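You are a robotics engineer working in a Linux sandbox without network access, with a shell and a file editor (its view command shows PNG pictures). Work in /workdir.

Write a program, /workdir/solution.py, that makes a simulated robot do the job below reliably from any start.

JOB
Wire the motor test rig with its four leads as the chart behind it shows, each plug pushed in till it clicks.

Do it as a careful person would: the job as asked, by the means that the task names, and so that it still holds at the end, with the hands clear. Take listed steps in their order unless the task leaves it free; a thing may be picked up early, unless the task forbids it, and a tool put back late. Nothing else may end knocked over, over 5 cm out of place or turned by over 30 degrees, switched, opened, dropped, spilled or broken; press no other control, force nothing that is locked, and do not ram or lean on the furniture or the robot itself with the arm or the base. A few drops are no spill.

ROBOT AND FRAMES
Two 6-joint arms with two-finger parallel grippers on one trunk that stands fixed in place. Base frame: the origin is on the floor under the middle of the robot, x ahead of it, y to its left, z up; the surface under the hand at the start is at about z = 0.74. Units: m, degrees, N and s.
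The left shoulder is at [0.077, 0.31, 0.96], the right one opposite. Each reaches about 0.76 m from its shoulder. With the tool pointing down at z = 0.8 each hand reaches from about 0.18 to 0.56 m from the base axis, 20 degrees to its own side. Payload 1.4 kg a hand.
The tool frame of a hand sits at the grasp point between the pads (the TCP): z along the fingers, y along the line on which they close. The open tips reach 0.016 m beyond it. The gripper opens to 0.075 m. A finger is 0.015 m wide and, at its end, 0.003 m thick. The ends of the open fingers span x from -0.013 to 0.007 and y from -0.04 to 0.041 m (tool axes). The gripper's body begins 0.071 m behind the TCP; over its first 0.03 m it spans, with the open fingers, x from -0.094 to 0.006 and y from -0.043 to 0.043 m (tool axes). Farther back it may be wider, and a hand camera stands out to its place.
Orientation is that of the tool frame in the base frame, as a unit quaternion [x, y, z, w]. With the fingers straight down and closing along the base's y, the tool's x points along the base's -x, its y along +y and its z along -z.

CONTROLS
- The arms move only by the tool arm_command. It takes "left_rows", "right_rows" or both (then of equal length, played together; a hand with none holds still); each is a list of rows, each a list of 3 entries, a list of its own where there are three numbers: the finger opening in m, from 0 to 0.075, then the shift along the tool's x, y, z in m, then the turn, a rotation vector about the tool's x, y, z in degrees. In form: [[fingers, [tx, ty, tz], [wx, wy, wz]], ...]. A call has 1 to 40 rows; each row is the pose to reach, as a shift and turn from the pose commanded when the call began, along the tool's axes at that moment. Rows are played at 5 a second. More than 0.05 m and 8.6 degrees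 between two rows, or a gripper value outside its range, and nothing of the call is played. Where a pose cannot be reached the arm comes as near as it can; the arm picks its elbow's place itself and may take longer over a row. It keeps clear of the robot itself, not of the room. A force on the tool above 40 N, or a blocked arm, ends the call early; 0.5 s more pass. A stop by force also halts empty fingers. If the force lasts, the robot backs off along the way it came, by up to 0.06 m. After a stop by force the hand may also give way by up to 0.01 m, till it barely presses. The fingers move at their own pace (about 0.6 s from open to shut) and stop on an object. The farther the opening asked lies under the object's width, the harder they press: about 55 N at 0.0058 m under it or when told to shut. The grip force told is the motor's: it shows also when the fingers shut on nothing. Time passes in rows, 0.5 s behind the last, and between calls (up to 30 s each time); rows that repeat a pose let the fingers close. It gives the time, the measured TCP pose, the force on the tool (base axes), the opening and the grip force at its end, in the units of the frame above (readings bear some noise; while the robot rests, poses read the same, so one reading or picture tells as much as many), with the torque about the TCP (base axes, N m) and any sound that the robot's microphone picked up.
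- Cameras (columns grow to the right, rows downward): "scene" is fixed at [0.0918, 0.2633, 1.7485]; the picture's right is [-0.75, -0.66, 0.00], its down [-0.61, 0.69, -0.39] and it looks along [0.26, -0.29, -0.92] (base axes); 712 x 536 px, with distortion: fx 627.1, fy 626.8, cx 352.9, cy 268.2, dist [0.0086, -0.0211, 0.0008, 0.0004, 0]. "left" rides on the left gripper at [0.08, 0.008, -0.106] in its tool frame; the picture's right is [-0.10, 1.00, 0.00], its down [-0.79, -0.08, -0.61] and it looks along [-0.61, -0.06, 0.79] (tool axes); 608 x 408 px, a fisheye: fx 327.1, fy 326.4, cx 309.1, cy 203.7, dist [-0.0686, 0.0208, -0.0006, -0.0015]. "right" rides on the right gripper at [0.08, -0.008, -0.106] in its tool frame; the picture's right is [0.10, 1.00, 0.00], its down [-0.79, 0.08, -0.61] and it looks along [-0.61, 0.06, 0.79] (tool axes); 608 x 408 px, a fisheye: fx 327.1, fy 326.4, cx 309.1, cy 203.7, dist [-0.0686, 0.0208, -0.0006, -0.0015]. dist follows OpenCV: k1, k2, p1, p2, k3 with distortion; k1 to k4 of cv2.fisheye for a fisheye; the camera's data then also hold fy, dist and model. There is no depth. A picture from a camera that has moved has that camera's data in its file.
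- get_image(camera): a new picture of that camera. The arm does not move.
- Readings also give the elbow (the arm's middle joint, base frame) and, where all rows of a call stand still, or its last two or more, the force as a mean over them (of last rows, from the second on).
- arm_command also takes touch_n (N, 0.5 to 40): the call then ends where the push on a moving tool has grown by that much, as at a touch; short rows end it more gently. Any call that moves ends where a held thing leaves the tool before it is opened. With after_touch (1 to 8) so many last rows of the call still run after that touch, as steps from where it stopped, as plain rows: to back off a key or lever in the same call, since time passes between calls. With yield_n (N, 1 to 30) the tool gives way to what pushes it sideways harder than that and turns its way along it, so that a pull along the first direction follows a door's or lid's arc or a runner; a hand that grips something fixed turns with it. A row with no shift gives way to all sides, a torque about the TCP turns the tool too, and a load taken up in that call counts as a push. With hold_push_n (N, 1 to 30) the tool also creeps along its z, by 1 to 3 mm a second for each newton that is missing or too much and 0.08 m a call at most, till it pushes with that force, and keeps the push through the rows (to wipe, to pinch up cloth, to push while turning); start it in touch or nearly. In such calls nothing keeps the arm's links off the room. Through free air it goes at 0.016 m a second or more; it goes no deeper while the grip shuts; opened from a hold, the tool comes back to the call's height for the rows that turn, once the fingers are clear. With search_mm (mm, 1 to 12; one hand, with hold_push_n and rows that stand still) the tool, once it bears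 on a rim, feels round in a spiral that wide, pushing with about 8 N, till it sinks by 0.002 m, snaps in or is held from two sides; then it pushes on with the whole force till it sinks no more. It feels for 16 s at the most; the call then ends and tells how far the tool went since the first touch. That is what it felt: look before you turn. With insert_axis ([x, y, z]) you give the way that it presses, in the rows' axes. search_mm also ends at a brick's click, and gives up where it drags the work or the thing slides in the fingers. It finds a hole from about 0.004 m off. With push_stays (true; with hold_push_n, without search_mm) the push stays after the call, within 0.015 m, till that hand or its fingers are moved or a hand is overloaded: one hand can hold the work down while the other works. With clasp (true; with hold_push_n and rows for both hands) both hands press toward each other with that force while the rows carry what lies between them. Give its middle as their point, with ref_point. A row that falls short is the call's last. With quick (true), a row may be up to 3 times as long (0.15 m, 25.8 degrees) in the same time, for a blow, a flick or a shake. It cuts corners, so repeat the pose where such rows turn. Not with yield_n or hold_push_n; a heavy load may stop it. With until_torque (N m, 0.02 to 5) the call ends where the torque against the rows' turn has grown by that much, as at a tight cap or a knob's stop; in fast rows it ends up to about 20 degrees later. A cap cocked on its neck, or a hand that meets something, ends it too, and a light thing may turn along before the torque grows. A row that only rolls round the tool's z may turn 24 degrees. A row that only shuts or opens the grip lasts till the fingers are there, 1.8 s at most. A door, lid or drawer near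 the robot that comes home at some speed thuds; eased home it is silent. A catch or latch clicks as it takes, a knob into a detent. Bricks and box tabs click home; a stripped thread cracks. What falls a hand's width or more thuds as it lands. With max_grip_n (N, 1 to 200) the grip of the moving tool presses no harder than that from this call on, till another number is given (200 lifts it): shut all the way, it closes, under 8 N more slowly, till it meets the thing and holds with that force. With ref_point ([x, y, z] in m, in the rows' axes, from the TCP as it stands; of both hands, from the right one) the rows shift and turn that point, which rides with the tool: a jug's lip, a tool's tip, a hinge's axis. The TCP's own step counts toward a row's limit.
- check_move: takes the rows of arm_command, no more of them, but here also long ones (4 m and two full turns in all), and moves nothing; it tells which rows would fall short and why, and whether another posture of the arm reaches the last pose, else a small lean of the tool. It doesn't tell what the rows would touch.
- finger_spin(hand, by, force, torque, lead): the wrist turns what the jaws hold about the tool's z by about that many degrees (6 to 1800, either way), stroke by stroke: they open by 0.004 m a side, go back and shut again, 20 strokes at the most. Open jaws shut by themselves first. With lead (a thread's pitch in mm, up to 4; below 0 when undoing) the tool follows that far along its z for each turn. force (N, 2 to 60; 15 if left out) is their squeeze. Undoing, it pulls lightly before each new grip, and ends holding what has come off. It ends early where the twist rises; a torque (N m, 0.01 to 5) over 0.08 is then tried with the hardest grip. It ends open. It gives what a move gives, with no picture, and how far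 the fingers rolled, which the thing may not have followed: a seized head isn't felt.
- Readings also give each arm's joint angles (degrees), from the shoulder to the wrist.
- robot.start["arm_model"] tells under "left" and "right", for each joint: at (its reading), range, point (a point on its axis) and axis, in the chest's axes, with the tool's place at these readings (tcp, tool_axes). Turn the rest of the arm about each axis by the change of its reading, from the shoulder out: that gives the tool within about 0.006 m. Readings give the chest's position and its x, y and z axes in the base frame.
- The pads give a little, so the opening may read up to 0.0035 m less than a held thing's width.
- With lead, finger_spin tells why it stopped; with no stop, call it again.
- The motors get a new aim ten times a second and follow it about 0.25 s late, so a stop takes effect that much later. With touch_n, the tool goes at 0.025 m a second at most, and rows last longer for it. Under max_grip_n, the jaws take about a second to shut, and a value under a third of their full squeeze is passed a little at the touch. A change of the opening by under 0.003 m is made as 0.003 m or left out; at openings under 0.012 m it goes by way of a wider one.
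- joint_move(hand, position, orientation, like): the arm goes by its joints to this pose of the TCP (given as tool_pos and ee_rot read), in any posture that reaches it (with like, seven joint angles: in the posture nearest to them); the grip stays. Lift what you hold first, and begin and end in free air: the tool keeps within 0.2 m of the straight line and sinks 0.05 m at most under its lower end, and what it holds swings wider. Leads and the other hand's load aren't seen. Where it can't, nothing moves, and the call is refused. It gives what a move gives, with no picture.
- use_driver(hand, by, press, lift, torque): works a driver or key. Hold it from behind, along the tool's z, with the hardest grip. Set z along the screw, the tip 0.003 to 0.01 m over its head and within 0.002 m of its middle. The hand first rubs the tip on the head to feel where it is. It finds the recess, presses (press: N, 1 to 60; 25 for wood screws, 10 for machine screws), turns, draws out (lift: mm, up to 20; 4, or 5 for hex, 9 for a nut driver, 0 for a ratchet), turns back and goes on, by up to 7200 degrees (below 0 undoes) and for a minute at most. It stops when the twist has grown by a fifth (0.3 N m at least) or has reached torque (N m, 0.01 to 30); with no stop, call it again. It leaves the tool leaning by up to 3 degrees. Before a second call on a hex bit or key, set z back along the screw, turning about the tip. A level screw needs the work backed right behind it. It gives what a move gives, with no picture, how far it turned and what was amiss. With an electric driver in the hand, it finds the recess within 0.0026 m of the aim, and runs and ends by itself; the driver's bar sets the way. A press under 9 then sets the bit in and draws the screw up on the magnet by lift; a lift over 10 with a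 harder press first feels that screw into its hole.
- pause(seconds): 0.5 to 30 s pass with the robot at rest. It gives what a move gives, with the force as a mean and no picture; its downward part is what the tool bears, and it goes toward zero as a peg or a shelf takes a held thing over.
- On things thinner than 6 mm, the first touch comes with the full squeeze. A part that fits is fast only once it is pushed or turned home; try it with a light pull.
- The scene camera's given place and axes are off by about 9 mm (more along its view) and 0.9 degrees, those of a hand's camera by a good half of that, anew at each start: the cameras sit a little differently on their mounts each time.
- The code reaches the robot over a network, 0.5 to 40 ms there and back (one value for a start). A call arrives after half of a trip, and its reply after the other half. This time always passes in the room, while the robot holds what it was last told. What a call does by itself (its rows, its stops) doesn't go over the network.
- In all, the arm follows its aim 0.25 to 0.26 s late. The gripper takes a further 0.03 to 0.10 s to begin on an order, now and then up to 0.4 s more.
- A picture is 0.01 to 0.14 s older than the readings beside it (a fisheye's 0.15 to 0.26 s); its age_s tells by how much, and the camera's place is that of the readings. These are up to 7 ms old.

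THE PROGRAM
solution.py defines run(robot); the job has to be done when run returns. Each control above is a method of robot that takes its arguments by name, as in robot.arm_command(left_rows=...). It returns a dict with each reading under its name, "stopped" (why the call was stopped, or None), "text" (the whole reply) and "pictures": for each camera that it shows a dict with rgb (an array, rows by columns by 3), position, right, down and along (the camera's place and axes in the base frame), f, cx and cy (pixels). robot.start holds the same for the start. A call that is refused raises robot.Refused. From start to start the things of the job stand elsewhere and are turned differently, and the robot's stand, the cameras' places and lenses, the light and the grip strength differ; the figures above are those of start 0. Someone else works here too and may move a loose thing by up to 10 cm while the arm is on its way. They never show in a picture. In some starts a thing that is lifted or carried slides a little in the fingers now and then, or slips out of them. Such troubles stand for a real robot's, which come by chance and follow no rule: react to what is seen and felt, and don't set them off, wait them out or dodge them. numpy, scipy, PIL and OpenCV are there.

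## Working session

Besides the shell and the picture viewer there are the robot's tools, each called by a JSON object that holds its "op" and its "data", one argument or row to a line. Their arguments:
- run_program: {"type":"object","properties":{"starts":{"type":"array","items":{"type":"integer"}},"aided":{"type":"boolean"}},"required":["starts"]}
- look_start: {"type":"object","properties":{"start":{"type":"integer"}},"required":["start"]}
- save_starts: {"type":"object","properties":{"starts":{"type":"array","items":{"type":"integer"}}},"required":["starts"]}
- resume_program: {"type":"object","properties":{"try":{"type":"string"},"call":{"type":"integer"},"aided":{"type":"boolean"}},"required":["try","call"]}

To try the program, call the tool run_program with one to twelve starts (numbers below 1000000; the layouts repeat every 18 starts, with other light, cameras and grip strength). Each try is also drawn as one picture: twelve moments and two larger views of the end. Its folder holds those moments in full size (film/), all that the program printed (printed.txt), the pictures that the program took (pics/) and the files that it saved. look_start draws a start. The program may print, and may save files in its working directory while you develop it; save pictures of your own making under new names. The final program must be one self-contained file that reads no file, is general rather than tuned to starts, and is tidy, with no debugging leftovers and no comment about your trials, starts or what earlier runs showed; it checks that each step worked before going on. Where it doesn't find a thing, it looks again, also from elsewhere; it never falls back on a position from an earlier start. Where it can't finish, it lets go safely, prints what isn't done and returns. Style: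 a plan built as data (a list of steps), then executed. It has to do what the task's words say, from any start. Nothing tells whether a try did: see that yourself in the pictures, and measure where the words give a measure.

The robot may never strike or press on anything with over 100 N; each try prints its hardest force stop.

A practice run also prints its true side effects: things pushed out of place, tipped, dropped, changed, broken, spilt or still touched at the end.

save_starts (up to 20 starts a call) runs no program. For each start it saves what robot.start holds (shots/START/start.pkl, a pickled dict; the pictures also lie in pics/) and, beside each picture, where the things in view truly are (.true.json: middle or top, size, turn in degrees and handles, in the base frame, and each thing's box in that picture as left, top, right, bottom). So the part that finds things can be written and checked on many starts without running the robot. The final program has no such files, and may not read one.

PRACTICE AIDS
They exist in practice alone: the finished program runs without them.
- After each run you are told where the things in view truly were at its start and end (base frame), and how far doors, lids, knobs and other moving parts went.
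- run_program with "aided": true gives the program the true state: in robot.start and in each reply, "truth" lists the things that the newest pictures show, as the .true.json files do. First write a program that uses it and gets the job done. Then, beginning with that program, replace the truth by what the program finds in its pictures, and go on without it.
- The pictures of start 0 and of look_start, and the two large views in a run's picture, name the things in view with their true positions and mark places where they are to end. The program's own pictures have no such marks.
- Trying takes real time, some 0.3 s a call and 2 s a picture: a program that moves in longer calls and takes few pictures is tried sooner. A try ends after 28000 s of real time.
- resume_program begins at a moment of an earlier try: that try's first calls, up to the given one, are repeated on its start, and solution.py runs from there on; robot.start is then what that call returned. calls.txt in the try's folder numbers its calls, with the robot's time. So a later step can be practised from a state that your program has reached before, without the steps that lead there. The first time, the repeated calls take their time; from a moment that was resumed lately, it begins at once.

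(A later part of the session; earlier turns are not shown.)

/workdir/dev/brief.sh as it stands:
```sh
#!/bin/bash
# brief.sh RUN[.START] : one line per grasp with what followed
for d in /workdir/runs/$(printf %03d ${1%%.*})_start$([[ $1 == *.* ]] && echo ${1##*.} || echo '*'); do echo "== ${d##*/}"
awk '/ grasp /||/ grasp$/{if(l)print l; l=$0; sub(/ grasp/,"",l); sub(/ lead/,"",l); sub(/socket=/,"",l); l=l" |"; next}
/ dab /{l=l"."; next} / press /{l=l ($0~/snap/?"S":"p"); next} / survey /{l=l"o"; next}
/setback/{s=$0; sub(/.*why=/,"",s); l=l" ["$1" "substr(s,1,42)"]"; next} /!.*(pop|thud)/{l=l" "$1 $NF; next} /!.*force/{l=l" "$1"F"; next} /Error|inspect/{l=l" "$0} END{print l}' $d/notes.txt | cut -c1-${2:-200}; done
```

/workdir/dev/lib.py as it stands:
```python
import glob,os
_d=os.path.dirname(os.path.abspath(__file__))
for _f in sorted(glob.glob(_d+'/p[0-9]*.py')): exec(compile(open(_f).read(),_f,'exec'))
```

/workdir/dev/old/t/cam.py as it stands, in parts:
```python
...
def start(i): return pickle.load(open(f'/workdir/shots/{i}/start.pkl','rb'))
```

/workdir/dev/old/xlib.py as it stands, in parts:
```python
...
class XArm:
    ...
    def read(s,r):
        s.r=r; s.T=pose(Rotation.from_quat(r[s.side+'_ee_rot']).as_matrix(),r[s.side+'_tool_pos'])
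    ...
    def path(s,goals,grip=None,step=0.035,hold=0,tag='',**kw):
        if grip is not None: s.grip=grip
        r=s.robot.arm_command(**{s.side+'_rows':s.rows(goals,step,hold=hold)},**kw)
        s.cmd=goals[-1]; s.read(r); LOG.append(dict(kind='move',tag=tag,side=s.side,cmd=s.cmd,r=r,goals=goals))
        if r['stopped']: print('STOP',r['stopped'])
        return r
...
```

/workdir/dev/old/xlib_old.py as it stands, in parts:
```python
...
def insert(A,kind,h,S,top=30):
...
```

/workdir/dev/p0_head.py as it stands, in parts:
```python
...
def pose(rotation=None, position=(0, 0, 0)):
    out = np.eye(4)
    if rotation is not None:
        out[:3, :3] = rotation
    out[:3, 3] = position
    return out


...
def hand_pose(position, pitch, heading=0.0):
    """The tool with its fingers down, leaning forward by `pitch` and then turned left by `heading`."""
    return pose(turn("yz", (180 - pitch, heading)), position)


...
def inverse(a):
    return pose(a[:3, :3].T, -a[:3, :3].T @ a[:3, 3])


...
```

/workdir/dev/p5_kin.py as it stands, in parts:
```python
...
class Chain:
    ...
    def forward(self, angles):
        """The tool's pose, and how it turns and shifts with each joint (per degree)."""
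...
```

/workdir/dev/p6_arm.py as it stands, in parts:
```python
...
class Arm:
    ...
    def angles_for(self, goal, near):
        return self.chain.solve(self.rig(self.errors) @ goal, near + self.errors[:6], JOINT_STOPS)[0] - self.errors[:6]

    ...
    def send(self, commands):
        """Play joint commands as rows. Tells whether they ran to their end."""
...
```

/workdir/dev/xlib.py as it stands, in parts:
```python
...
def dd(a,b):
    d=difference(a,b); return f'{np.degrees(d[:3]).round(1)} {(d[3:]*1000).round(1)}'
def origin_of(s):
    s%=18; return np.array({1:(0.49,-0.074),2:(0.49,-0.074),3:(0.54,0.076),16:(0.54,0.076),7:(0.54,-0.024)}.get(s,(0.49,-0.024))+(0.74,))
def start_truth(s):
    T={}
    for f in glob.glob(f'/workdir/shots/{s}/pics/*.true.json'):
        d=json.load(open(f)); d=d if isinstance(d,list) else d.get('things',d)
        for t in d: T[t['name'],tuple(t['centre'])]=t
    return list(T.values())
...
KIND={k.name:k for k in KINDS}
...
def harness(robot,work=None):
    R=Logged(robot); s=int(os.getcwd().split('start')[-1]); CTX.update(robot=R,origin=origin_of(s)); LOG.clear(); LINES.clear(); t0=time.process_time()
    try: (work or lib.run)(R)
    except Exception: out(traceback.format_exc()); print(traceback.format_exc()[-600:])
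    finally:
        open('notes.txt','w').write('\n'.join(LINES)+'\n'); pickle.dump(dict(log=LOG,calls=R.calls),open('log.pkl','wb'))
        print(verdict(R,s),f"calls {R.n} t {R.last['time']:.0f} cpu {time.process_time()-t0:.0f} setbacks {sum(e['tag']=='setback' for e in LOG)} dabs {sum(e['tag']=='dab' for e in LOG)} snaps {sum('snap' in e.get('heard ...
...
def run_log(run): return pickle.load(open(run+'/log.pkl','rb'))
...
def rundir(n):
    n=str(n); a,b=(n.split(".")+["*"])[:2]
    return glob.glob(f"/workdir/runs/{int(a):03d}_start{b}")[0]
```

```bash
cd /workdir/dev; ./brief.sh 19 230 | head -90; cat show.py crop.py
```

```text
== 019_start0
oo
6 motor right at(-116,167,-20) H38/-24 op41 as0 enNone c0.34 STAND IN |....pSo
41 motor right at(-101,-57,61) H32/-23 op41 as0 en0 c0.39 DRIVER MOTOR |.ppSo
68 supply left at(-40,93,3) H38/-24 op41 as0 enNone c0.14 SUPPLY OUT | [82 something keeps the fingers from getting d]o
86 supply left at(-40,93,4) H32/-23 op41 as0 enNone c0.18 SUPPLY OUT |.pSo
114 supply left at(-57,79,-40) H38/-24 op41 as0 enNone c0.15 METER IN |.ppSo
140 signal left at(-102,-104,-3) H38/-24 op20 as0 enNone c0.27 THROTTLE OUT |...pSo
171 signal left at(-110,-65,-62) H38/-24 op32 as0 enNone c0.07 DRIVER SIGNAL |..pSo
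198 power right at(-83,-198,-7) H32/-23 op41 as0 en12 c0.74 METER OUT | [207 the plug isn't where it was seen]o
211 power right at(-90,-256,-8) H32/-23 op41 as0 enNone c0.37 METER OUT |..pSo
239 power left at(-73,-61,-72) H44/-24 op35 as-4 enNone c0.74 DRIVER POWER |....pSooooo 284 inspect gaps={'ER IN': np.float64(5.7), 'E OUT': np.float64(17.3), 'IGNAL': np.float64(-3.0), 'MOTOR': np.float64(2.1), 'POWER': np.float6
503 THROTTLE OUT |oooo 514 inspect gaps={'ER IN': np.float64(5.5), 'IGNAL': np.float64(-3.3), 'MOTOR': np.float64(2.4), 'POWER': np.float64(3.7), 'Y OUT': np.float64(0.7), 'R OUT': np.float64(5.4), 'ND IN': np.float64(4.2)}pppppp 
== 019_start3
oooo
12 motor left at(-46,142,14) H44/-24 op41 as0 enNone c0.77 STAND IN | [27 something keeps the fingers from getting d]o
31 motor left at(-45,142,15) H44/-24 op41 as0 enNone c0.77 STAND IN |...pSo
58 motor right at(-153,-40,72) H38/-24 op41 as0 en-3 c0.51 DRIVER MOTOR |.pSo
90 supply left at(-96,87,33) H38/-24 op41 as0 enNone c0.14 SUPPLY OUT |..pSo
115 supply left at(-67,72,-45) H38/-24 op41 as0 enNone c0.15 METER IN |...ppSo
144 signal left at(-56,-25,-3) H38/-24 op32 as0 enNone c0.10 THROTTLE OUT |...ppSo
177 signal left at(-75,-74,-51) H38/-24 op32 as0 enNone c0.05 DRIVER SIGNAL |..ppSo
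213 power left at(-72,-214,-19) H38/-24 op41 as0 en18 c0.10 METER OUT | [230 something keeps the fingers from getting d]o
235 power left at(-73,-213,-18) H44/-24 op41 as0 en9 c0.52 METER OUT | !251pop...p...pSoooo 286 inspect gaps={'ER IN': np.float64(5.1), 'E OUT': inf, 'IGNAL': np.float64(-2.7), 'ND IN': inf, 'MOTOR': np.float64(3.0), 'R OUT': inf,
334 power left at(-61,-64,-68) H25/-44 op16 as0 en-9 c1.99 to(-87,-130,-50) METER OUT | [341 the plug isn't where it was seen]oo
347 METER OUT |oo
352 DRIVER POWER |oooo 363 inspect gaps={'ER IN': np.float64(6.2), 'IGNAL': np.float64(-2.2), 'MOTOR': np.float64(3.3), 'Y OUT': np.float64(4.9)}pppppppppp !408Fppppppppo
442 motor right at(-39,-117,-59) H38/-24 op41 as0 en18 c0.86 STAND IN | [450 the plug isn't where it was seen]o
454 motor right at(-18,-98,-8) H25/-44 op16 as0 en0 c1.84 to(-106,60,60) STAND IN |o
473 motor right at(-78,12,75) H44/-24 op35 as4 en0 c1.02 STAND IN | [490 something keeps the fingers from getting d]o
494 motor right at(-79,15,71) H32/-23 op29 as0 en-3 c0.82 STAND IN |....ppSooooooooo
551 THROTTLE OUT |oo
556 power right at(-168,96,84) H44/-24 op41 as0 en9 c0.57 METER OUT | [558 the right hand didn't get where it was sen]oo
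565 power right at(-168,96,88) H38/-24 op41 as0 en12 c0.64 METER OUT | [573 the plug isn't where it was seen]oo
580 power right at(-177,93,90) H44/-24 op41 as0 en6 c0.57 METER OUT |....p !613Fp !615Fp !617Fp !619Fpppp....p [640 the plug doesn't sit well in the fingers]oo
651 power right at(-165,73,86) H38/-24 op41 as0 enNone c0.30 METER OUT | [653 the right hand didn't get where it was sen]oo
660 power left at(-166,74,87) H0/-15 op41 as0 enNone c1.15 to(-221,-105,-102) METER OUT | [678 the left hand didn't get where it was sent] !681thud
== 019_start4
oo
6 motor right at(-108,174,-10) H38/-24 op41 as0 enNone c0.28 STAND IN |..ppSo
36 motor right at(-142,-69,69) H32/-23 op41 as0 en9 c0.90 DRIVER MOTOR |.ppSo
64 supply left at(-100,88,-4) H38/-24 op41 as0 enNone c0.24 SUPPLY OUT |.ppSo
89 supply left at(-99,56,-58) H38/-24 op41 as0 enNone c0.23 METER IN |.pSo
112 signal left at(-72,-43,14) H38/-24 op32 as0 enNone c0.10 THROTTLE OUT |.pSo
138 signal left at(-67,-67,-49) H38/-24 op32 as0 enNone c0.06 DRIVER SIGNAL |...pSoo
169 power left at(-87,-172,-15) H38/-24 op34 as0 enNone c0.19 METER OUT |...pSo
199 power left at(-90,-179,-59) H38/-24 op34 as0 en0 c0.27 DRIVER POWER |...pSooooo 241 inspect gaps={'ER IN': np.float64(5.5), 'E OUT': np.float64(19.5), 'IGNAL': np.float64(-2.7), 'MOTOR': np.float64(2.3), 'POWER': np.float64(3.
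447 METER IN |ooooo 462 inspect gaps={'E OUT': np.float64(18.0), 'IGNAL': np.float64(-3.1), 'MOTOR': np.float64(2.1), 'POWER': np.float64(3.3), 'R OUT': np.float64(5.4), 'ND IN': np.float64(4.1), 'Y OUT': np.float64(1.2)} [465 the
== 019_start6
oo
6 motor right at(-74,161,22) H38/-24 op41 as0 enNone c0.15 STAND IN |..ppSo
37 motor right at(-134,-57,71) H32/-23 op41 as0 en-3 c0.78 DRIVER MOTOR |.pSo
66 supply left at(-57,89,10) H38/-24 op41 as0 enNone c0.21 SUPPLY OUT |.ppSo
91 supply right at(-62,78,-38) H38/-24 op41 as0 enNone c0.14 METER IN |....pSo
128 signal left at(-73,-68,0) H38/-24 op32 as0 enNone c0.10 THROTTLE OUT | [144 the plug doesn't sit well in the fingers]o
153 signal left at(-82,-60,12) H25/-44 op28 as0 en0 c1.33 to(-99,70,23) THROTTLE OUT | [170 the fingers don't hold the plug as they sh]o
175 signal left at(-83,-44,33) H32/-23 op32 as0 enNone c1.19 THROTTLE OUT |.ppppSo
213 signal left at(-127,-5,-87) H38/-24 op32 as0 enNone c0.10 DRIVER SIGNAL |.pSo
240 power right at(-60,-252,-8) H32/-23 op41 as0 enNone c0.26 METER OUT |.pSoooo
271 DRIVER POWER |oooo 282 inspect gaps={'ER IN': np.float64(5.3), 'E OUT': inf, 'IGNAL': np.float64(-2.6), 'MOTOR': np.float64(1.6), 'Y OUT': np.float64(3.3), 'R OUT': inf, 'ND IN': np.float64(2.2)} [297 something keeps the finge
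347 THROTTLE OUT |oo
352 power left at(-13,44,4) H25/-44 op16 as0 en3 c1.89 to(-75,165,43) METER OUT | [368 something keeps the fingers from getting d]oo
374 power right at(-16,36,-10) H25/-44 op16 as0 en0 c1.64 to(-75,165,43) METER OUT | [376 the right hand didn't get where it was sen]oo
383 power left at(-15,38,-5) H25/-44 op16 as0 en0 c1.47 to(-75,165,43) METER OUT | [392 the fingers don't hold the plug as they sh]oo
398 power right at(-16,39,-9) H25/-44 op22 as-4 en0 c2.08 to(-75,165,43) METER OUT | [416 the right hand didn't get where it was sen]oo
423 power right at(-45,127,34) H44/-24 op35 as4 en18 c0.57 METER OUT | [425 the right hand didn't get where it was sen]oo
432 power right at(-46,127,33) H38/-24 op35 as4 en21 c0.37 METER OUT | [450 something keeps the fingers from getting d]oo
457 power right at(-41,124,33) H25/-44 op16 as0 en24 c1.34 to(-75,165,43) DRIVER POWER | [459 the right hand didn't get where it was sen]oo
466 power right at(-40,125,32) H38/-24 op29 as0 en12 c1.13 DRIVER POWER | [468 the right hand didn't get where it was sen]oo
475 power left at(-43,124,32) H44/-24 op35 as4 en12 c1.04 DRIVER POWER | [482 the plug isn't where it was seen]oo
488 power left at(-39,123,33) H25/-44 op16 as0 en24 c1.70 to(-75,165,43) DRIVER POWER | [501 the fingers don't hold the plug as they sh]oo
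509 power right at(-48,132,34) H32/-23 op29 as0 en12 c0.80 DRIVER POWER | [526 something keeps the fingers from getting d]oo
533 power right at(-46,135,35) H38/-24 op34 as0 en15 c0.73 DRIVER POWER | [535 the right hand didn't get where it was sen]ooooo 552 inspect gaps={'ER IN': np.float64(6.8), 'IGNAL': np.float64(-2.3), 'MOTOR': np.float64(1.4), 'ND I
613 signal left at(-114,100,135) H0/-13b op20 as0 en0 c1.69 to(-110,155,62) THROTTLE OUT | [620 the plug isn't where it was seen]oooo
630 signal left at(-125,91,-155) H0/-38b op28 as0 en-18 c1.27 to(-110,155,62) THROTTLE OUT | [638 the plug isn't where it was seen]ooooooooo
661 THROTTLE OUT |oo
666 power right at(-45,131,33) H32/-23 op34 as0 en9 c0.76 METER OUT | [668 the right hand didn't get where it was sen]oo
675 power right at(-43,132,31) H38/-24 op29 as0 en9 c0.70 METER OUT | [692 something keeps the fingers from getting d]oo
699 power right at(-41,132,31) H44/-24 op29 as0 en9 c0.82 METER OUT | [701 the right hand didn't get where it was sen]oo
708 power left at(-41,132,32) H25/-44 op28 as0 en12 c1.55 to(-75,165,43) METER OUT | [718 the fingers don't hold the plug as they sh]oo
724 power left at(-42,132,32) H0/-43 op21 as0 en12 c1.38 to(-75,165,43) METER OUT | [740 something keeps the fingers from getting d]oo
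746 power right at(-39,131,31) H38/-24 op35 as4 en6 c0.94 METER OUT | [748 the right hand didn't get where it was sen]oo
755 power left at(-38,131,31) H44/-24 op35 as4 en9 c1.07 DRIVER POWER | [771 something keeps the fingers from getting d]oo
777 power right at(-37,131,32) H32/-23 op35 as4 en6 c1.19 DRIVER POWER | [779 the right hand didn't get where it was sen]oo
786 power left at(-36,132,31) H25/-44 op28 as0 en15 c1.59 to(-75,165,43) DRIVER POWER | [804 something keeps the fingers from getting d]oo
810 power left at(-33,129,27) H25/-44 op16 as0 en15 c1.41 to(-75,165,43) DRIVER POWER |oo
829 power right at(-75,162,46) H38/-24 op41 as0 en0 c0.08 DRIVER POWER | [831 the right hand didn't get where it was sen]oo
838 power right at(-75,162,46) H38/-24 op41 as0 en0 c0.08 DRIVER POWER |...pSoooo 877 inspect gaps={'ER IN': np.float64(5.6), 'IGNAL': np.float64(-2.4), 'MOTOR': np.float64(1.5), 'POWER': np.float64(3.2), 'Y OUT': np.float64(4.1),
# python show.py RUN "[call numbers]" [crop]   : pictures with what was found drawn in
from xlib import *
run=rundir(sys.argv[1]); D=pickle.load(open(run+'/log.pkl','rb')); want=eval(sys.argv[2]); mode=sys.argv[3] if len(sys.argv)>3 else 'full'
T=[]
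for n in want:
    e=min([e for e in D['log'] if 'camera' in e],key=lambda e:abs(e['n']-n)); n=e['n']; v=load_view(run,e['pic']); v.pose=e['camera']
    z={'full':1,'big':2,'crop':3,'top':1}[mode]
    im=cv2.resize((255*(v.rgb/230).clip(0,1)**0.8).astype(np.uint8),None,fx=z,fy=z,interpolation=cv2.INTER_CUBIC)
    P=[(KIND[k],p) for k,l,p,f in e.get('plugs',[]) if f]+([(KIND[e['kind']],e['place'])] if 'place' in e else [])
    for kind,p in P:
        pts=plug_edges(v,v.pose,kind,p,None)[0]
        for u in np.rint((v.project(apply(p,pts))+0.5)*z-0.5).astype(int)[::(2 if z<3 else 1)]:
            if 0<=u[0]<im.shape[1] and 0<=u[1]<im.shape[0]: im[u[1],u[0]]=(255,0,255)
    if mode=='crop':
        c=(v.project(apply(P[0][1],[-0.012,0,0]))+0.5)*z; im=cv2.getRectSubPix(im,(330,330),tuple(c))
    if mode=='top':
        xs=np.arange(0.02,-0.31,-0.0008); ys=np.arange(0.3,-0.3,-0.0008); G=np.stack(np.broadcast_arrays(xs[:,None],ys[None],0.004),-1)
        im=sample(im,v.project(G))
        for k,c in e.get('cords',{}).items():
            m=np.unpackbits(c)[:GRID.shape[0]*GRID.shape[1]].reshape(GRID.shape[:2])[cells(G)]>0
            m&=~(cv2.erode(m.astype(np.uint8),np.ones((3,3)))>0); im[m]={'red':(255,150,150),'blue':(0,255,255),'black':(255,255,255)}[k]
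        im=im[::-1,::-1]
    im=np.ascontiguousarray(im[::-1,::-1,::-1]); cv2.putText(im,f"{n} {e['tag']}",(5,18),0,0.6,(255,255,255),2); T.append(im)
sheet(T,{'full':min(3,len(T)),'big':1,'crop':min(5,len(T)),'top':min(2,len(T))}[mode])
# crops round given rig points in logged pictures: run:call:x:y ...
from xlib import *
T=[]
for a in sys.argv[1:]:
    r,n,x,y=a.split(':'); run=rundir(r); D=run_log(run)
    e=min([e for e in D['log'] if 'camera' in e],key=lambda e:abs(e['n']-int(n))); v=load_view(run,e['pic']); v.pose=e['camera']
    c=v.project(np.array([int(x),int(y),6])/1000); im=cv2.getRectSubPix((255*(v.rgb/230).clip(0,1)**0.8).astype(np.uint8),(130,130),tuple(c))
    im=np.ascontiguousarray(cv2.resize(im,None,fx=3,fy=3,interpolation=cv2.INTER_CUBIC)[::-1,::-1,::-1]); cv2.putText(im,a,(5,18),0,0.6,(255,255,255),2); T.append(im)
sheet(T,min(4,len(T)))
```

```bash
cd /workdir/dev; grep -n "survey" /workdir/runs/019_start4/notes.txt | sed -n 10,16p; python show.py 19.4 "[229,232,235,238]" full; python - <<'E'
import cv2
im=cv2.imread('/workdir/view/a.png'); print(im.shape)
h,w=408,608
T=[im[0:h,0:w],im[0:h,w:2*w],im[0:h,2*w:3*w],im[h:2*h,0:w]]
import numpy as np
cv2.imwrite('/workdir/view/a.png',np.vstack([np.hstack(T[:2]),np.hstack(T[2:])]))
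E
```

```text
96:199 survey m11 pow(-90,-179,-59)
110:229 survey m11 
111:232 survey m9 
112:235 survey m9 
113:238 survey m7 
114:241 survey m16 
181:347 survey m14 
(816, 1824, 3)
```

View /workdir/view/a.png

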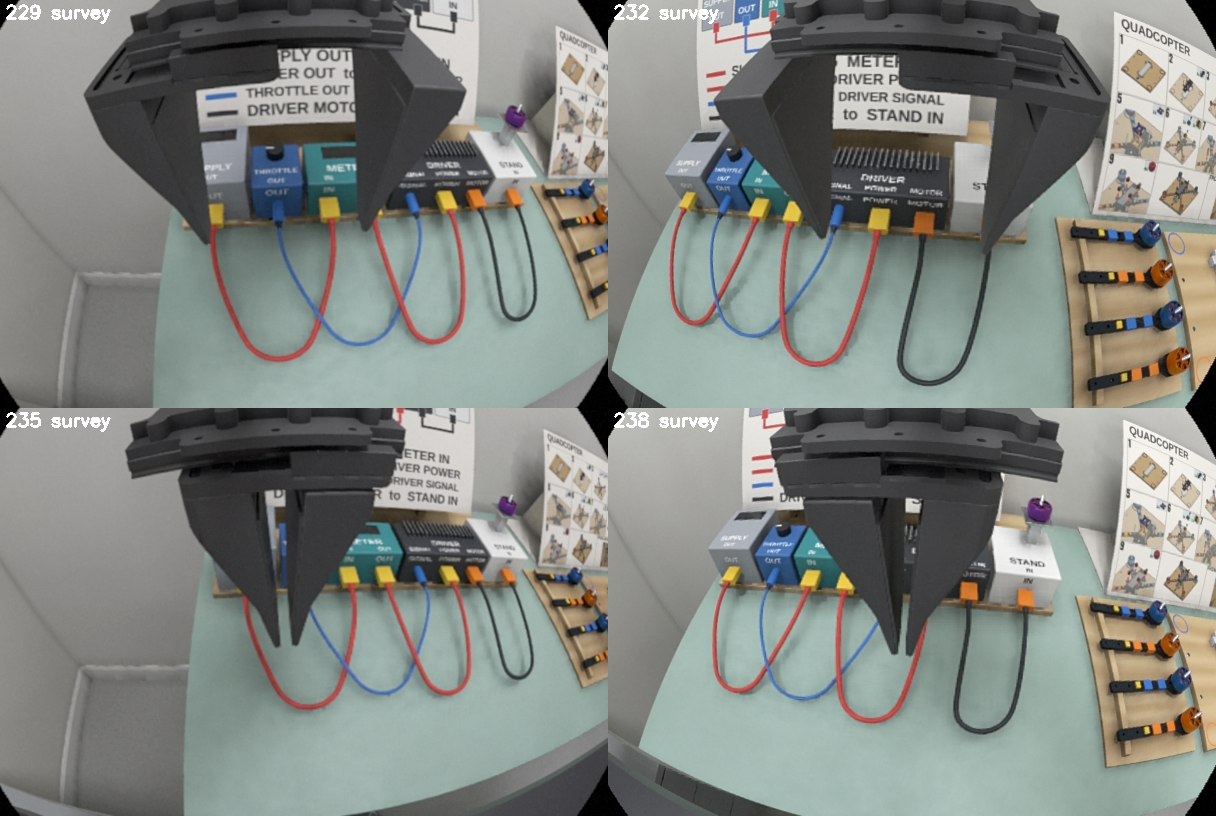

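```bash
cd /workdir/dev; sed -n '/^213 /,/^286 /p' /workdir/runs/019_start3/notes.txt | cut -c1-170 | head -40; python show.py 19.3 "[213,216,222,238,244,252]" full;  python - <<'E'
import cv2
im=cv2.imread('/workdir/view/a.png'); print(im.shape)
E
```

```text
213 survey m12 pow(-55,-157,-17) pow(-72,-214,-19)
213 grasp power lead left at(-72,-214,-19) H38/-24 op41 as0 en18 c0.10 socket=METER OUT
216 lying m7 moved[-1.6 -2.2  1.1] [-0.2  0.2  0.9] tool[3.4 3.4 0.1] [-0.5 12.7 44.5] T[ 1.2 -0.4 -1.4] -1 90 sh0.58
221 lying m8 moved[1.  0.2 0.7] [-0.8  0.3  0.6] tool[ 1.7 -2.3  1.4] [12.4 11.4 18.4] T[ 0.4 -0.3 -0.6] -0 90 sh0.98
223 lying m7 moved[ 0.5  0.1 -0.1] [-0.3  0.5  0.2] tool[ 0.3 -2.4  1.8] [13.7  6.  11.9] T[ 0.1  0.2 -0.3] -0 90 sh0.96
226 lying m4 moved[ 0.   0.1 -0.1] [-0.2 -0.   0.2] tool[-0.7 -0.9  0.4] [ 1.4 -3.3  8. ] T[-0.1  0.3 -0.1] -0 90 sh0.98
229 lying m0 moved[-0.2  0.2 -1.7] [0.4 1.3 0.6] tool[-0.1  0.5  1.4] [-6.2 -1.4 -0.7] T[0.4 1.9 0.5] -2 90 sh0.61
230 setback why=something keeps the fingers from getting down beside the plug
235 survey m11 pow(-55,-157,-16) pow(-73,-213,-18)
235 grasp power lead left at(-73,-213,-18) H44/-24 op41 as0 en9 c0.52 socket=METER OUT
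238 lying m9 moved[ 0.3 -0.8  0.2] [-0.3 -0.2 -0.7] tool[2.  1.8 0.1] [-6.5  5.6 44.2] T[-0.  -0.1 -0.8] -1 90 sh0.93
243 lying m5 moved[-0.3 -0.4  0.2] [-0.2  0.2  0.4] tool[-0.2  0.1 -0.1] [ 2.5 -1.9 20.8] T[-0.3  0.1 -0.5] -1 90 sh0.92
245 lying m5 moved[ 0.1 -0.3  0.1] [ 0.2 -0.2 -0.2] tool[-0.2 -0.4  0.5] [ 3.2 -0.2  3.9] T[-0.1 -0.2 -0.7] -1 90 sh0.93
248 lying m6 moved[ 0.3  0.3 -0.1] [0.  0.1 0.1] tool[ 0.3 -0.2  0.4] [-0.4  3.3 -0.4] T[-0.1 -0.1 -0.5] -1 90 sh0.87
249 grip opening=0.0198
   !251  pop
252 held m7 share=0.627 moved[ 1.5 -1.3 -0. ] [-0.8 -0.   0.1] T[-0.   0.3 -1.7] -1 88
254 dry at[ 0.6  0.1 -0.1] [-16.8  -1.3  -4.1]
256 dab at[0.5 0.2 0.3] [ 0.1  2.4 -0.7] offset[0. 0.] miss[ 2.4 -0.7] m8 T[ 0.1 -0.7 -1.9] -1 88
258 dab at[0.6 0.8 0.3] [ 0.2  1.6 -0.2] offset[0. 0.] miss[ 1.6 -0.4] m8 T[ 0.2 -0.5 -1.3] -1 87
260 dab at[ 0.4  0.7 -0. ] [0.5 0.3 0.7] offset[0. 0.] miss[0.3 0.6] m8 T[ 0.5  0.3 -1.5] -0 87
262 press force=[15, 0, 0] heard= [ 0.3  0.7 -0.2] [-8.5 -0.   0.6] m8 T[ 0.5  0.  -1.5] -0 87
264 held m8 share=0.644 moved[-0.8  0.1  0.3] [-0.1 -0.1  0.1] T[ 0.2 -0.7 -1.1] -0 88
266 dab at[ 0.2  0.7 -0.4] [-0.  -3.7  1.5] offset[0. 0.] miss[-3.8  1.4] m7 T[-0.   0.4 -0.7] -0 89
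268 dab at[ 0.2  0.7 -0.1] [ 0.5 -1.2 -0.5] offset[0. 0.] miss[-1.2 -0.6] m7 T[-0.5 -0.2 -0.6] -0 89
270 dab at[ 0.2  0.4 -0.2] [ 0.7 -0.7  0.7] offset[0. 0.] miss[-0.8  0.6] m7 T[-0.3  0.3 -0.5] -0 89
272 press force=[15, 0, 0] heard= [ 0.2  0.2 -0.1] [-5.6 -0.1  0.6] m8 T[ 0.4 -0.1 -0.7] -0 89
   !273  snap
274 press force=[24, 0, 0] heard=snap [ 0.3 -0.1 -0.2] [-0.1  0.2  0.4] m8 T[-0.1  0.2 -0.9] -0 90
278 survey m11 pow(-62,-62,-67)
281 survey m10 pow(-63,-63,-68)
284 survey m11 pow(-61,-63,-68)
286 survey m10 pow(-62,-62,-66)
(816, 1824, 3)
```

View /workdir/view/a.png

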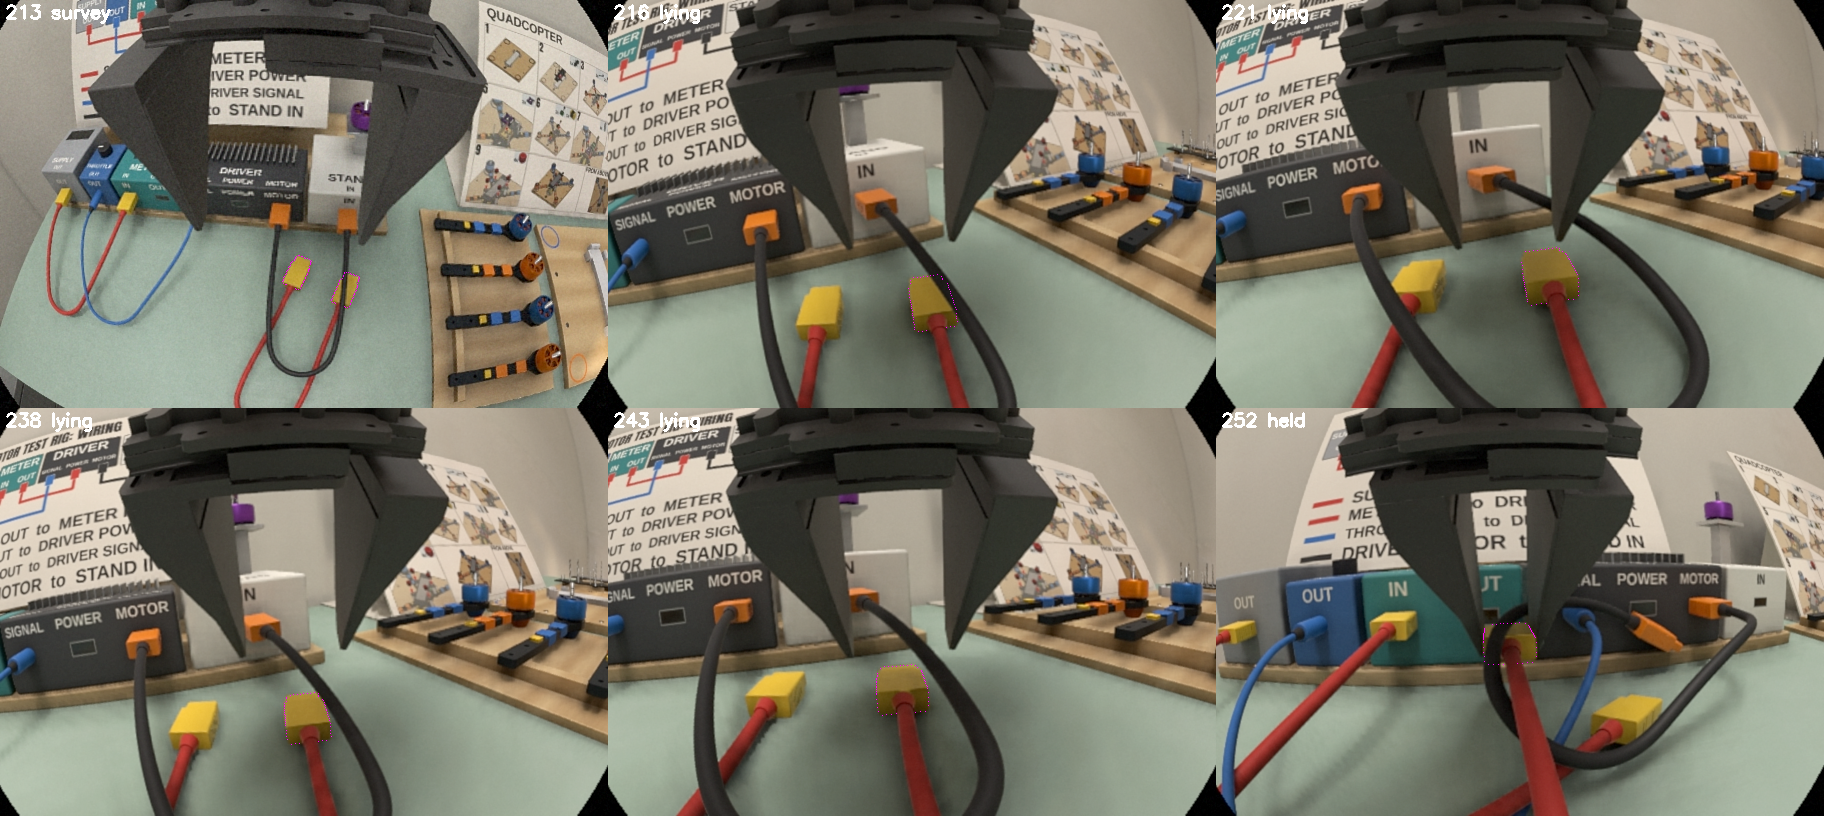

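```bash
cd /workdir/dev; cat > t10.py <<'E'
from xlib import *
for s in range(18):
    T=[t for t in start_truth(s) if 'plug' in t['name']]; o=origin_of(s)
    T.sort(key=lambda t:-t['centre'][1])
    L=[]
    for t in T:
        h=(t['yaw']+90+180)%360-180; c=np.array(t['centre'])-o; n=KIND[t['name'].split()[0]].nose[0]
        p=c[:2]-(n-0.036)/2*np.array([np.cos(np.radians(h)),np.sin(np.radians(h))])
        L.append(f"{t['name'][:3]}({p[0]*1000:4.0f},{p[1]*1000:4.0f},{h:3.0f})")
    print(f'{s:2d}',' '.join(L))
E
python t10.py
```

```text
 0 bla( -98, 222,-20) bla(-117, 167,-19) red( -41,  93,  3) red( -39,  35,  3) blu(-109, -68,  8) blu(-100,-126,  8) red( -85,-199, -7) red( -92,-257, -7)
 1 bla( -70, 206, 25) bla( -57, 183, 37) red( -38,  58,-16) red( -39,  37, -1) blu( -52, -79,-15) blu( -67,-135,-15) red( -90,-213, 23) red( -67,-266, 23)
 2 bla( -57, 233, -2) bla( -59, 175, -2) red( -98,  86,-12) red(-109,  35,-10) blu( -83, -38,-29) blu(-115, -88,-32) red(-122,-161,-25) red(-147,-214,-25)
 3 bla( -60, 198, 15) bla( -45, 142, 15) red( -97,  88, 31) red( -66,  39, 32) blu( -56, -25, -7) blu( -69, -81, -8) red( -57,-158,-17) red( -74,-213,-17)
 4 bla( -98, 231,-10) bla(-109, 174,-10) red(-101,  89, -5) red(-107,  31, -5) blu( -82, -23, 24) blu( -63, -77, 20) red( -89,-173,-15) red( -94,-205, -4)
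 5 bla( -59, 234, -9) bla( -68, 177, -9) red(-104,  92, 26) red( -80,  39, 27) blu( -77, -28, -3) blu( -80, -86, -3) red( -51,-130, -3) red( -54,-188, -3)
 6 bla( -95, 216, 21) bla( -74, 162, 22) red( -56,  88,  1) red( -55,  30,  1) blu( -77, -57, -7) blu( -84,-115, -7) red( -55,-194, -6) red( -61,-252, -6)
 7 bla(-131, 217, 18) bla(-113, 162, 18) red( -70, 103, 22) red( -48,  50, 22) blu( -89, -20, 16) blu( -73, -76, 16) red(-106,-140, 20) red( -86,-194, 20)
 8 bla( -78, 171,-13) bla( -90, 115,-12) red(-113,  62, 14) red( -97,   8, 16) blu(-113, -54, -4) blu(-105,-101,  2) red(-128,-140, -1) red(-129,-198, -1)
 9 bla(-117, 224, 18) bla( -99, 169, 18) red( -95,  71, 14) red( -81,  15, 15) blu( -74, -33, 13) blu( -61, -90, 10) red( -91,-142,-25) red(-118,-199,-27)
10 bla( -67, 234,  2) bla( -65, 176,  2) red(-125,  89, 26) red( -99,  37, 26) blu( -49, -53,  4) blu( -45,-111,  4) red( -85,-200,  7) red( -78,-257,  7)
11 bla(-130, 198, -6) bla(-136, 140, -6) red( -61,  79,-29) red( -89,  28,-29) blu( -84, -12,  7) blu( -77, -69,  7) red( -71,-217,-19) red( -89,-272,-19)
12 bla( -69, 199, -5) bla( -74, 141, -5) red( -80,  75, 15) red( -67,  24, 16) blu( -41, -26,  9) blu( -38, -85,  2) red(-108,-171, -3) red(-111,-228, -3)
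13 bla( -85, 168,-10) bla( -94, 111,-10) red( -50,  68,  0) red( -48,  11,  0) blu( -69, -49,-28) blu( -97,-100,-29) red(-124,-166, 10) red(-113,-223, 10)
14 bla( -49, 255,  6) bla( -43, 198,  6) red( -66,  81, -3) red( -69,  23, -3) blu( -60, -51, 10) blu( -50,-108, 10) red(-125,-138, 35) red( -92,-185, 35)
15 bla( -95, 228, 18) bla( -74, 174, 19) red( -75,  62,-13) red( -90,   6,-12) blu( -58, -69,-23) blu( -81,-122,-23) red( -68,-185, 10) red( -58,-242, 10)
16 bla( -48, 226,  3) bla( -45, 168,  4) red( -70,  68, -1) red( -71,  10,  0) blu(-109, -41, 26) blu( -84, -93, 26) red(-113,-161,-20) red(-135,-219,-22)
17 bla( -83, 239,-18) bla(-102, 184,-18) red( -81,  59,  3) red( -77,   1,  3) blu( -62, -39,  1) blu( -61, -97,  1) red( -76,-140, 18) red( -59,-195, 18)
```

```bash
cd /workdir/dev; cat > t11.py <<'E'
# straddle misses: along, across, up (mm) per look, one line per grasp
from xlib import *
for run in sys.argv[1:]:
  lim=int(run.split(':')[1]) if ':' in run else 9999
  D=run_log(rundir(run.split(':')[0])); line=''
  for e in D['log']:
    if e['n']>lim: break
    if e['tag']=='grasp':
        if line: print(line)
        line=f"{run} {e['n']}"
    if e['tag']=='lying':
        a,b=e['tool']; m=(a[:3,3]-b[:3,3])*1000; P=e['place']
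        if m[2]<35: line+=f" ({m@P[:3,0]:.0f},{m@P[:3,1]:.0f},{m[2]:.0f})"
    if e['tag']=='setback': line+=' X'
    if e['tag']=='grip': line+=' G'
  print(line)
E
python t11.py 19.0:270 19.3:260 19.4:230 19.6:270
```

```text
19.0:270 6 (2,2,18) (1,2,3) (-1,-7,1) G
19.0:270 41 (-2,-3,14) (1,-1,-0) G
19.0:270 68 (3,3,13) (3,2,3) (2,-2,6) (-1,-2,5) X
19.0:270 86 (0,2,15) (4,-0,1) (-5,2,-0) (-2,1,0) G
19.0:270 114 (0,-0,15) (1,2,2) G
19.0:270 140 (-0,-3,14) (0,1,1) G
19.0:270 171 (-1,1,14) (2,0,1) G
19.0:270 198 (-3,5,15) X
19.0:270 211 (-1,-2,13) (2,-1,3) (0,-1,3) G
19.0:270 239 (-3,0,14) (3,1,3) (3,-3,1) G
19.3:260 12 (-0,2,12) (3,-0,1) (-6,4,0) (-6,1,0) X
19.3:260 31 (0,-2,16) (-0,-1,-0) G
19.3:260 58 (-0,1,12) (5,-1,5) (-5,2,-1) (2,-2,4) G
19.3:260 90 (2,0,15) (2,-0,1) G
19.3:260 115 (1,3,16) (-1,0,1) G
19.3:260 144 (8,-4,21) (2,0,1) G
19.3:260 177 (-1,-2,12) (14,4,11) (-5,-1,-1) (1,4,1) G
19.3:260 213 (9,14,18) (11,10,12) (2,-3,8) (-5,-3,-1) X
19.3:260 235 (3,-1,21) (3,1,4) (-1,3,-0) G
19.4:230 6 (2,-4,9) (1,-3,1) G
19.4:230 36 (-0,-3,15) (1,-0,-0) G
19.4:230 64 (2,-1,15) (2,-0,1) G
19.4:230 89 (1,2,15) (-0,1,0) G
19.4:230 112 (-1,1,16) (2,-1,1) G
19.4:230 138 (0,3,15) (1,1,0) G
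19.4:230 169 (1,2,15) (2,1,2) G
19.4:230 199 (-4,7,16) (-2,4,-1) G
19.6:270 6 (4,3,19) (2,3,4) (-3,-1,-0) G
19.6:270 37 (-4,-1,13) (5,-7,9) (-2,1,-1) G
19.6:270 66 (3,-0,15) (1,1,0) G
19.6:270 91 (3,0,10) (1,1,3) (6,-3,-0) (-0,-5,0) G
19.6:270 128 (-2,3,12) (6,-11,11) (-3,4,-0) G X
19.6:270 153 (2,-1,15) (3,-0,1) (-4,3,0) (-3,2,0) G X
19.6:270 175 (1,-1,15) (1,-15,14) (2,-9,12) (-1,5,3) G
19.6:270 213 (-4,1,15) (-0,1,0) G
19.6:270 240 (-0,-3,13) (1,-2,0) G
```

```bash
cd /workdir/dev; cat calls.py; python calls.py 19.6 372 378; python calls.py 19.3 552 560
```

```text
from xlib import *
run=rundir(sys.argv[1]); D=run_log(run); a,b=int(sys.argv[2]),int(sys.argv[3]); o=origin_of(int(run.split('start')[-1]))
for n in range(a,b+1):
    name,kw,r=D['calls'][n-1]
    if name!='arm_command': continue
    s=list(kw)[0][:-5]; rows=kw[s+'_rows']; R=Rotation.from_quat(r[s+'_ee_rot']).as_matrix()
    print(n,s[0],len(rows),'g%.3f'%rows[0][0],'op%.4f'%r[s+'_opening'],((np.array(r[s+'_tool_pos'])-o)*1000).round(),np.round(np.delete(r[s+'_joint angles'],2)),np.round(r[s+'_ft_force']),(r['stopped'] or '')[:40],r.get('heard',''))
373 l 9 g0.004 op0.0036 [-231.   70.  235.] [44. 16. 88. 74. 85. 44.] [ 3. -2.  1.]  
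375 l 17 g0.004 op0.0036 [-202.  466.  253.] [-29.   6.  95.  77.  87. -29.] [-5. -4. -4.]  
376 r 26 g0.016 op0.0162 [-64.  24.  64.] [ 42.  50.  74.  46. 109.  48.] [-0.  1.  2.]  
377 r 4 g0.021 op0.0210 [-64.  25.  64.] [ 42.  50.  74.  46. 109.  48.] [-1. -2.  2.]  
378 r 6 g0.021 op0.0210 [-60.  32. 119.] [ 43.  48.  64.  58. 110.  49.] [ 1. -1. -4.]  
552 r 17 g0.070 op0.0703 [-251. -540.  252.] [-31.   4.  97.  72.  90. -33.] [-6.  4. -5.]  
553 l 15 g0.070 op0.0703 [-144.   96.  231.] [20. 32. 67. 84. 94. 25.] [-9.  4. -4.]  
555 l 10 g0.004 op0.0043 [-224.  144.  228.] [16. 11. 96. 76. 93. 21.] [ 6. -3.  2.]  
557 l 14 g0.004 op0.0043 [-274.  364.  252.] [-29.   4.  98.  79.  92. -24.] [-5. -3. -4.]  
558 r 30 g0.041 op0.0413 [-175.   74.   74.] [ 52.  43.  93.   2.  69. -28.] [1. 1. 2.]  
559 r 4 g0.041 op0.0413 [-175.   74.   74.] [ 52.  43.  93.   2.  69. -28.] [-0.  1.  2.]  
560 r 5 g0.041 op0.0413 [-179.   75.  121.] [ 52.  38.  89.  11.  69. -28.] [-0. -1. -4.]  
```

```bash
cd /workdir/dev; cat > t12.py <<'E'
from xlib import *
for run in sys.argv[1:]:
  D=run_log(rundir(run)); last=-99
  for e in D['log']:
    if e['tag']=='_dab':
        if e['n']-last>12: print(run,e['n'],e['side'][0],e['friction'][:,0].round(1),e['friction'][:,1].round(1))
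        last=e['n']
E
python t12.py 19.6 19.3; python calls.py 19.6 176 190
```

```text
19.6 22 r [ 0.   0.3  0.7 -0.4 -0.1 -0.2] [0.3 1.4 1.  1.1 0.7 1. ]
19.6 54 r [ 0.1  0.  -0.1  0.3  0.2 -0.1] [0.4 1.3 0.9 1.2 0.8 0.9]
19.6 78 l [-0.5  1.2 -0.3 -0.6  0.6 -0.5] [0.5 1.5 1.  0.8 0.9 0.9]
19.6 111 r [-0.6  0.9 -1.8  0.2  0.8 -0.3] [0.6 2.1 1.1 0.8 1.1 0.8]
19.6 195 l [-0.   0.2  0.1 -0.7  0.3 -0. ] [0.3 1.3 0.9 1.  0.8 0.8]
19.6 228 l [-0.5  0.1  0.1 -0.6  0.9 -0.7] [0.4 1.3 0.8 0.7 0.9 0.8]
19.6 253 r [-1.   0.5 -2.6  1.1  1.2 -0.8] [0.3 0.8 1.  0.7 0.8 0.5]
19.6 852 r [-0.8  1.8 -2.6  0.9  0.8  0.9] [1.  2.3 1.1 0.8 0.8 1. ]
19.3 43 l [ 0.2  0.1 -0.   0.3  0.1  0.2] [0.3 1.9 1.4 1.2 0.6 0.5]
19.3 78 r [-0.   0.3  0.4  0.1 -0.1 -0.2] [0.4 1.9 1.  0.9 0.8 0.9]
19.3 102 l [ 0.1  0.3  0.2  0.3 -0.   0.3] [0.3 1.2 0.8 0.9 0.9 0.5]
19.3 127 l [0.1 0.  0.1 0.3 0.2 0.1] [0.4 1.3 1.2 1.2 0.7 0.8]
19.3 159 l [-0.3  0.2 -0.1 -0.8  0.2  0.1] [0.5 1.3 1.1 1.1 0.5 0.9]
19.3 197 l [-0.2  0.7 -0.8 -0.1  0.5  0. ] [0.4 1.6 1.1 1.  0.6 0.7]
19.3 253 l [ 0.1  1.1 -0.5 -0.3  0.1 -0.4] [0.5 2.3 1.3 1.2 0.5 1.2]
19.3 512 r [-0.8  1.4 -2.5  1.4  0.5 -0.6] [0.8 2.5 1.1 0.8 0.8 0.9]
19.3 601 r [-0.5  0.2  0.3  0.   1.  -1.2] [0.6 2.8 2.8 1.9 0.9 0.8]
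19.3 629 r [0. 0. 0. 0. 0. 0.] [0.6 2.8 2.8 1.9 0.9 0.8]
176 r 17 g0.070 op0.0699 [-211. -423.  255.] [-30.   6.  94.  79.  89. -31.] [-6.  3. -4.]  
177 l 26 g0.032 op0.0318 [-111.  -56.   87.] [ 55.  57.  55.  67. 120.  88.] [0. 1. 3.]  
179 l 7 g0.032 op0.0318 [-109.  -59.   31.] [ 55.  59.  64.  53. 119.  86.] [ 0. -0.  2.]  
181 l 6 g0.032 op0.0318 [-100.  -73.   29.] [ 55.  61.  61.  51. 119.  86.] [-7. 11.  2.]  
183 l 8 g0.032 op0.0318 [-115.  -49.   22.] [ 55.  60.  64.  55. 120.  87.] [ 4. -5.  1.]  
184 l 6 g0.032 op0.0318 [-102.  -68.   28.] [ 55.  60.  63.  51. 121.  87.] [-2.  5.  2.]  
186 l 7 g0.032 op0.0318 [-113.  -55.   19.] [ 56.  60.  65.  52. 121.  87.] [ 6. -7. -2.]  
187 l 5 g0.032 op0.0318 [-113.  -56.   19.] [ 56.  60.  65.  52. 121.  87.] [ 2. -2.  1.]  
189 l 4 g0.000 op0.0105 [-113.  -56.   19.] [ 56.  60.  65.  52. 121.  87.] [1. 2. 1.]  
190 l 9 g0.000 op0.0105 [-134.  -66.   41.] [ 58.  58.  63.  58. 121.  91.] [ 2. -2. -4.]  
```

```bash
cd /workdir/dev; cat > t13.py <<'E'
# drift of the tracked command against the measured pose
from xlib import *
run=rundir(sys.argv[1]); D=run_log(run); s=int(run.split('start')[-1]); side=sys.argv[2]; lim=int(sys.argv[3])
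st=pickle.load(open(f'/workdir/shots/{s}/start.pkl','rb'))
def P(r): return pose(Rotation.from_quat(r[side+'_ee_rot']).as_matrix(),r[side+'_tool_pos'])
C=P(st)
for n,(name,kw,r) in enumerate(D['calls'][:lim],1):
    if name!='arm_command' or side+'_rows' not in kw: continue
    g,t,w=kw[side+'_rows'][-1]; C=C@pose(Rotation.from_rotvec(w,degrees=True).as_matrix(),t)
    if r['stopped']: C=P(r)
    if len(kw[side+'_rows'])>13: print(n,len(kw[side+'_rows']),np.round(r[side+'_tool_pos'],2),dd(P(r),C),r['stopped'] or '',np.round(np.delete(r[side+'_joint angles'],2)))
E
python t13.py 19.6 right 270; sed -n '1,3p;88,96p' /workdir/runs/019_start6/calls.txt | cut -c1-400
```

```text
4 15 [ 0.28 -0.45  0.99] [-0.8  0.  -0.6] [-5.   4.1  0.3]  [-29.   6.  96.  78.  89. -30.]
8 29 [0.38 0.12 0.82] [ 1.6  0.  -0.2] [ 0.7  3.8 12.8]  [ 56.  46.  83.  20. 109.  26.]
20 39 [ 0.43 -0.23  0.79] [ 0.1 -0.6 -0.4] [1.9 1.5 6.1]  [ 13.  21. 135. -13.  97.   9.]
30 17 [ 0.46 -0.23  0.79] [0. 0. 0.] [0. 0. 0.] stopped in row 9 (right hand): the arm was blocked; the commanded pose is now the measured one [ 11.  25. 128. -10.  96.   8.]
32 18 [ 0.47 -0.23  0.79] [0. 0. 0.] [0. 0. 0.] stopped in row 9 (right hand): the arm was blocked; the commanded pose is now the measured one [ 11.  25. 128. -12.  96.   7.]
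36 14 [ 0.34 -0.05  0.97] [-0.1 -1.7  0.6] [ 1.9 -2.9  1.2]  [38. 32. 67. 81. 89. 36.]
38 21 [ 0.34 -0.1   0.82] [-0.5 -0.8 -0.5] [3.1 1.7 8.3]  [ 28.  13. 131.  10.  67. -39.]
52 22 [ 0.43 -0.15  0.79] [ 0.4 -0.7  1.5] [ 3.2  6.1 11.2]  [ 24.  26. 121.   3. 102.  20.]
60 17 [ 0.47 -0.16  0.79] [-0.  -0.2 -0.2] [-2.7  0.4  3. ]  [ 20.  30. 116.   1.  95.  18.]
64 18 [ 0.28 -0.45  0.99] [ 0.2 -1.  -0.5] [0.8 2.1 1.3]  [-30.   8.  93.  79.  88. -31.]
93 26 [0.42 0.07 0.83] [ 0.9 -0.6  0.2] [ 5.6  1.6 15.8]  [ 53.  63.  43.  74. 125.  90.]
109 18 [0.44 0.05 0.8 ] [ 1.3 -2.8 -1.4] [13.6  6.8 20.1]  [ 48.  46.  88.  18. 118.  40.]
123 17 [0.47 0.05 0.79] [ 0.7 -1.7 -0.3] [ 7.5  2.1 12.6]  [ 46.  52.  77.  23. 116.  36.]
127 15 [ 0.34 -0.09  0.97] [-1.5  0.1 -1. ] [  6.5  -0.8 -12.1]  [32. 24. 77. 78. 88. 32.]
129 17 [ 0.28 -0.44  0.99] [-0.6 -1.2 -1.2] [-0.3  2.5  0.1]  [-29.   6.  95.  79.  89. -30.]
152 18 [ 0.34 -0.09  0.98] [ 1.1 -1.3  0.1] [3.2 0.7 7.4]  [33. 25. 75. 80. 89. 32.]
154 17 [ 0.27 -0.44  0.99] [-0.6 -1.2 -1.1] [-2.8  3.4  3.2]  [-30.   6.  96.  79.  89. -31.]
174 18 [ 0.34 -0.08  0.97] [ 0.9 -1.4  0.3] [ 4.1 -1.5  6.6]  [34. 28. 72. 80. 88. 32.]
176 17 [ 0.28 -0.45  0.99] [-0.6 -1.5 -1.1] [0.9 1.6 5. ]  [-30.   6.  94.  79.  89. -31.]
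212 17 [ 0.34 -0.09  0.97] [ 0.1 -1.9 -0.2] [ 9.  -4.7  6.2]  [32. 26. 74. 79. 90. 32.]
214 17 [ 0.28 -0.45  0.99] [-1.5 -1.9 -1.7] [ 1.  -0.7  4.7]  [-30.   5.  96.  78.  89. -31.]
251 31 [0.44 0.   0.79] [-0.1 -2.  -0.5] [21.1 -0.8 17.6]  [ 43.  43.  91.  21. 111.  36.]
259 17 [0.47 0.   0.79] [-0.8 -1.5 -0.5] [10.9 -5.2  7.2]  [ 40.  46.  86.  21. 109.  34.]
263 14 [ 0.33 -0.19  0.98] [-2.  -1.  -1.6] [ 4.9  0.3 -3.5]  [18. 12. 92. 75. 90. 19.]
1 4.1 s arm_command
2 6.9 s arm_command
3 6.9 s get_image
88 164.2 s arm_command
89 165.7 s arm_command
90 169.3 s arm_command
91 169.3 s get_image
92 174.7 s arm_command
93 180.7 s arm_command
94 180.7 s get_image
95 183.0 s arm_command
96 184.1 s arm_command
```

```bash
cd /workdir; cat solution.py; cat > dev/x_drift.py <<'E'
from xlib import *
def work(robot):
    arm=Arm(robot,'right'); R=robot
    def P(r): return pose(Rotation.from_quat(r['right_ee_rot']).as_matrix(),r['right_tool_pos'])
    def show(tag): print(tag,R.n,np.round(R.last['right_tool_pos'],3),(arm.angles-arm.command).round(2),dd(P(R.last),arm.chain.forward(arm.command)[0]))
    park=arm.angles_for(inverse(arm.rig(arm.errors))@hand_pose((0.28,-0.45,0.99),0),arm.angles)
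    far=arm.angles_for(hand_pose((-0.07,0.08,0.16),38),park); mid=arm.angles_for(hand_pose((-0.15,-0.1,0.2),38),park)
    def cycle():
        arm.send([far]*4); show('far ')
        arm.send([mid]*4); show('mid ')
        arm.send([park]*4); show('park')
    arm.send([park]*4); show('park')
    for k in range(3): cycle()
    for k in range(2):
        C=arm.chain.forward(arm.command)[0]
        r=robot.joint_move(hand='right',position=C[:3,3].tolist(),orientation=Rotation.from_matrix(C[:3,:3]).as_quat().tolist(),like=R.last['right_joint angles']); arm.read(r); show('jm')
        if k==0: print(r['text'][:300])
        cycle()
    for k in range(20): arm.send([park+0.5*(k%2)]*2)
    cycle()
E
cp solution.py dev/stub.py; cat > solution.py <<'E'
import sys; sys.path.insert(0,'/workdir/dev')
def run(robot):
    import xlib, x_drift; xlib.harness(robot,x_drift.work)
E
```

```text
import sys; sys.path.insert(0,'/workdir/dev')
import xlib
def run(robot): xlib.harness(robot)
```

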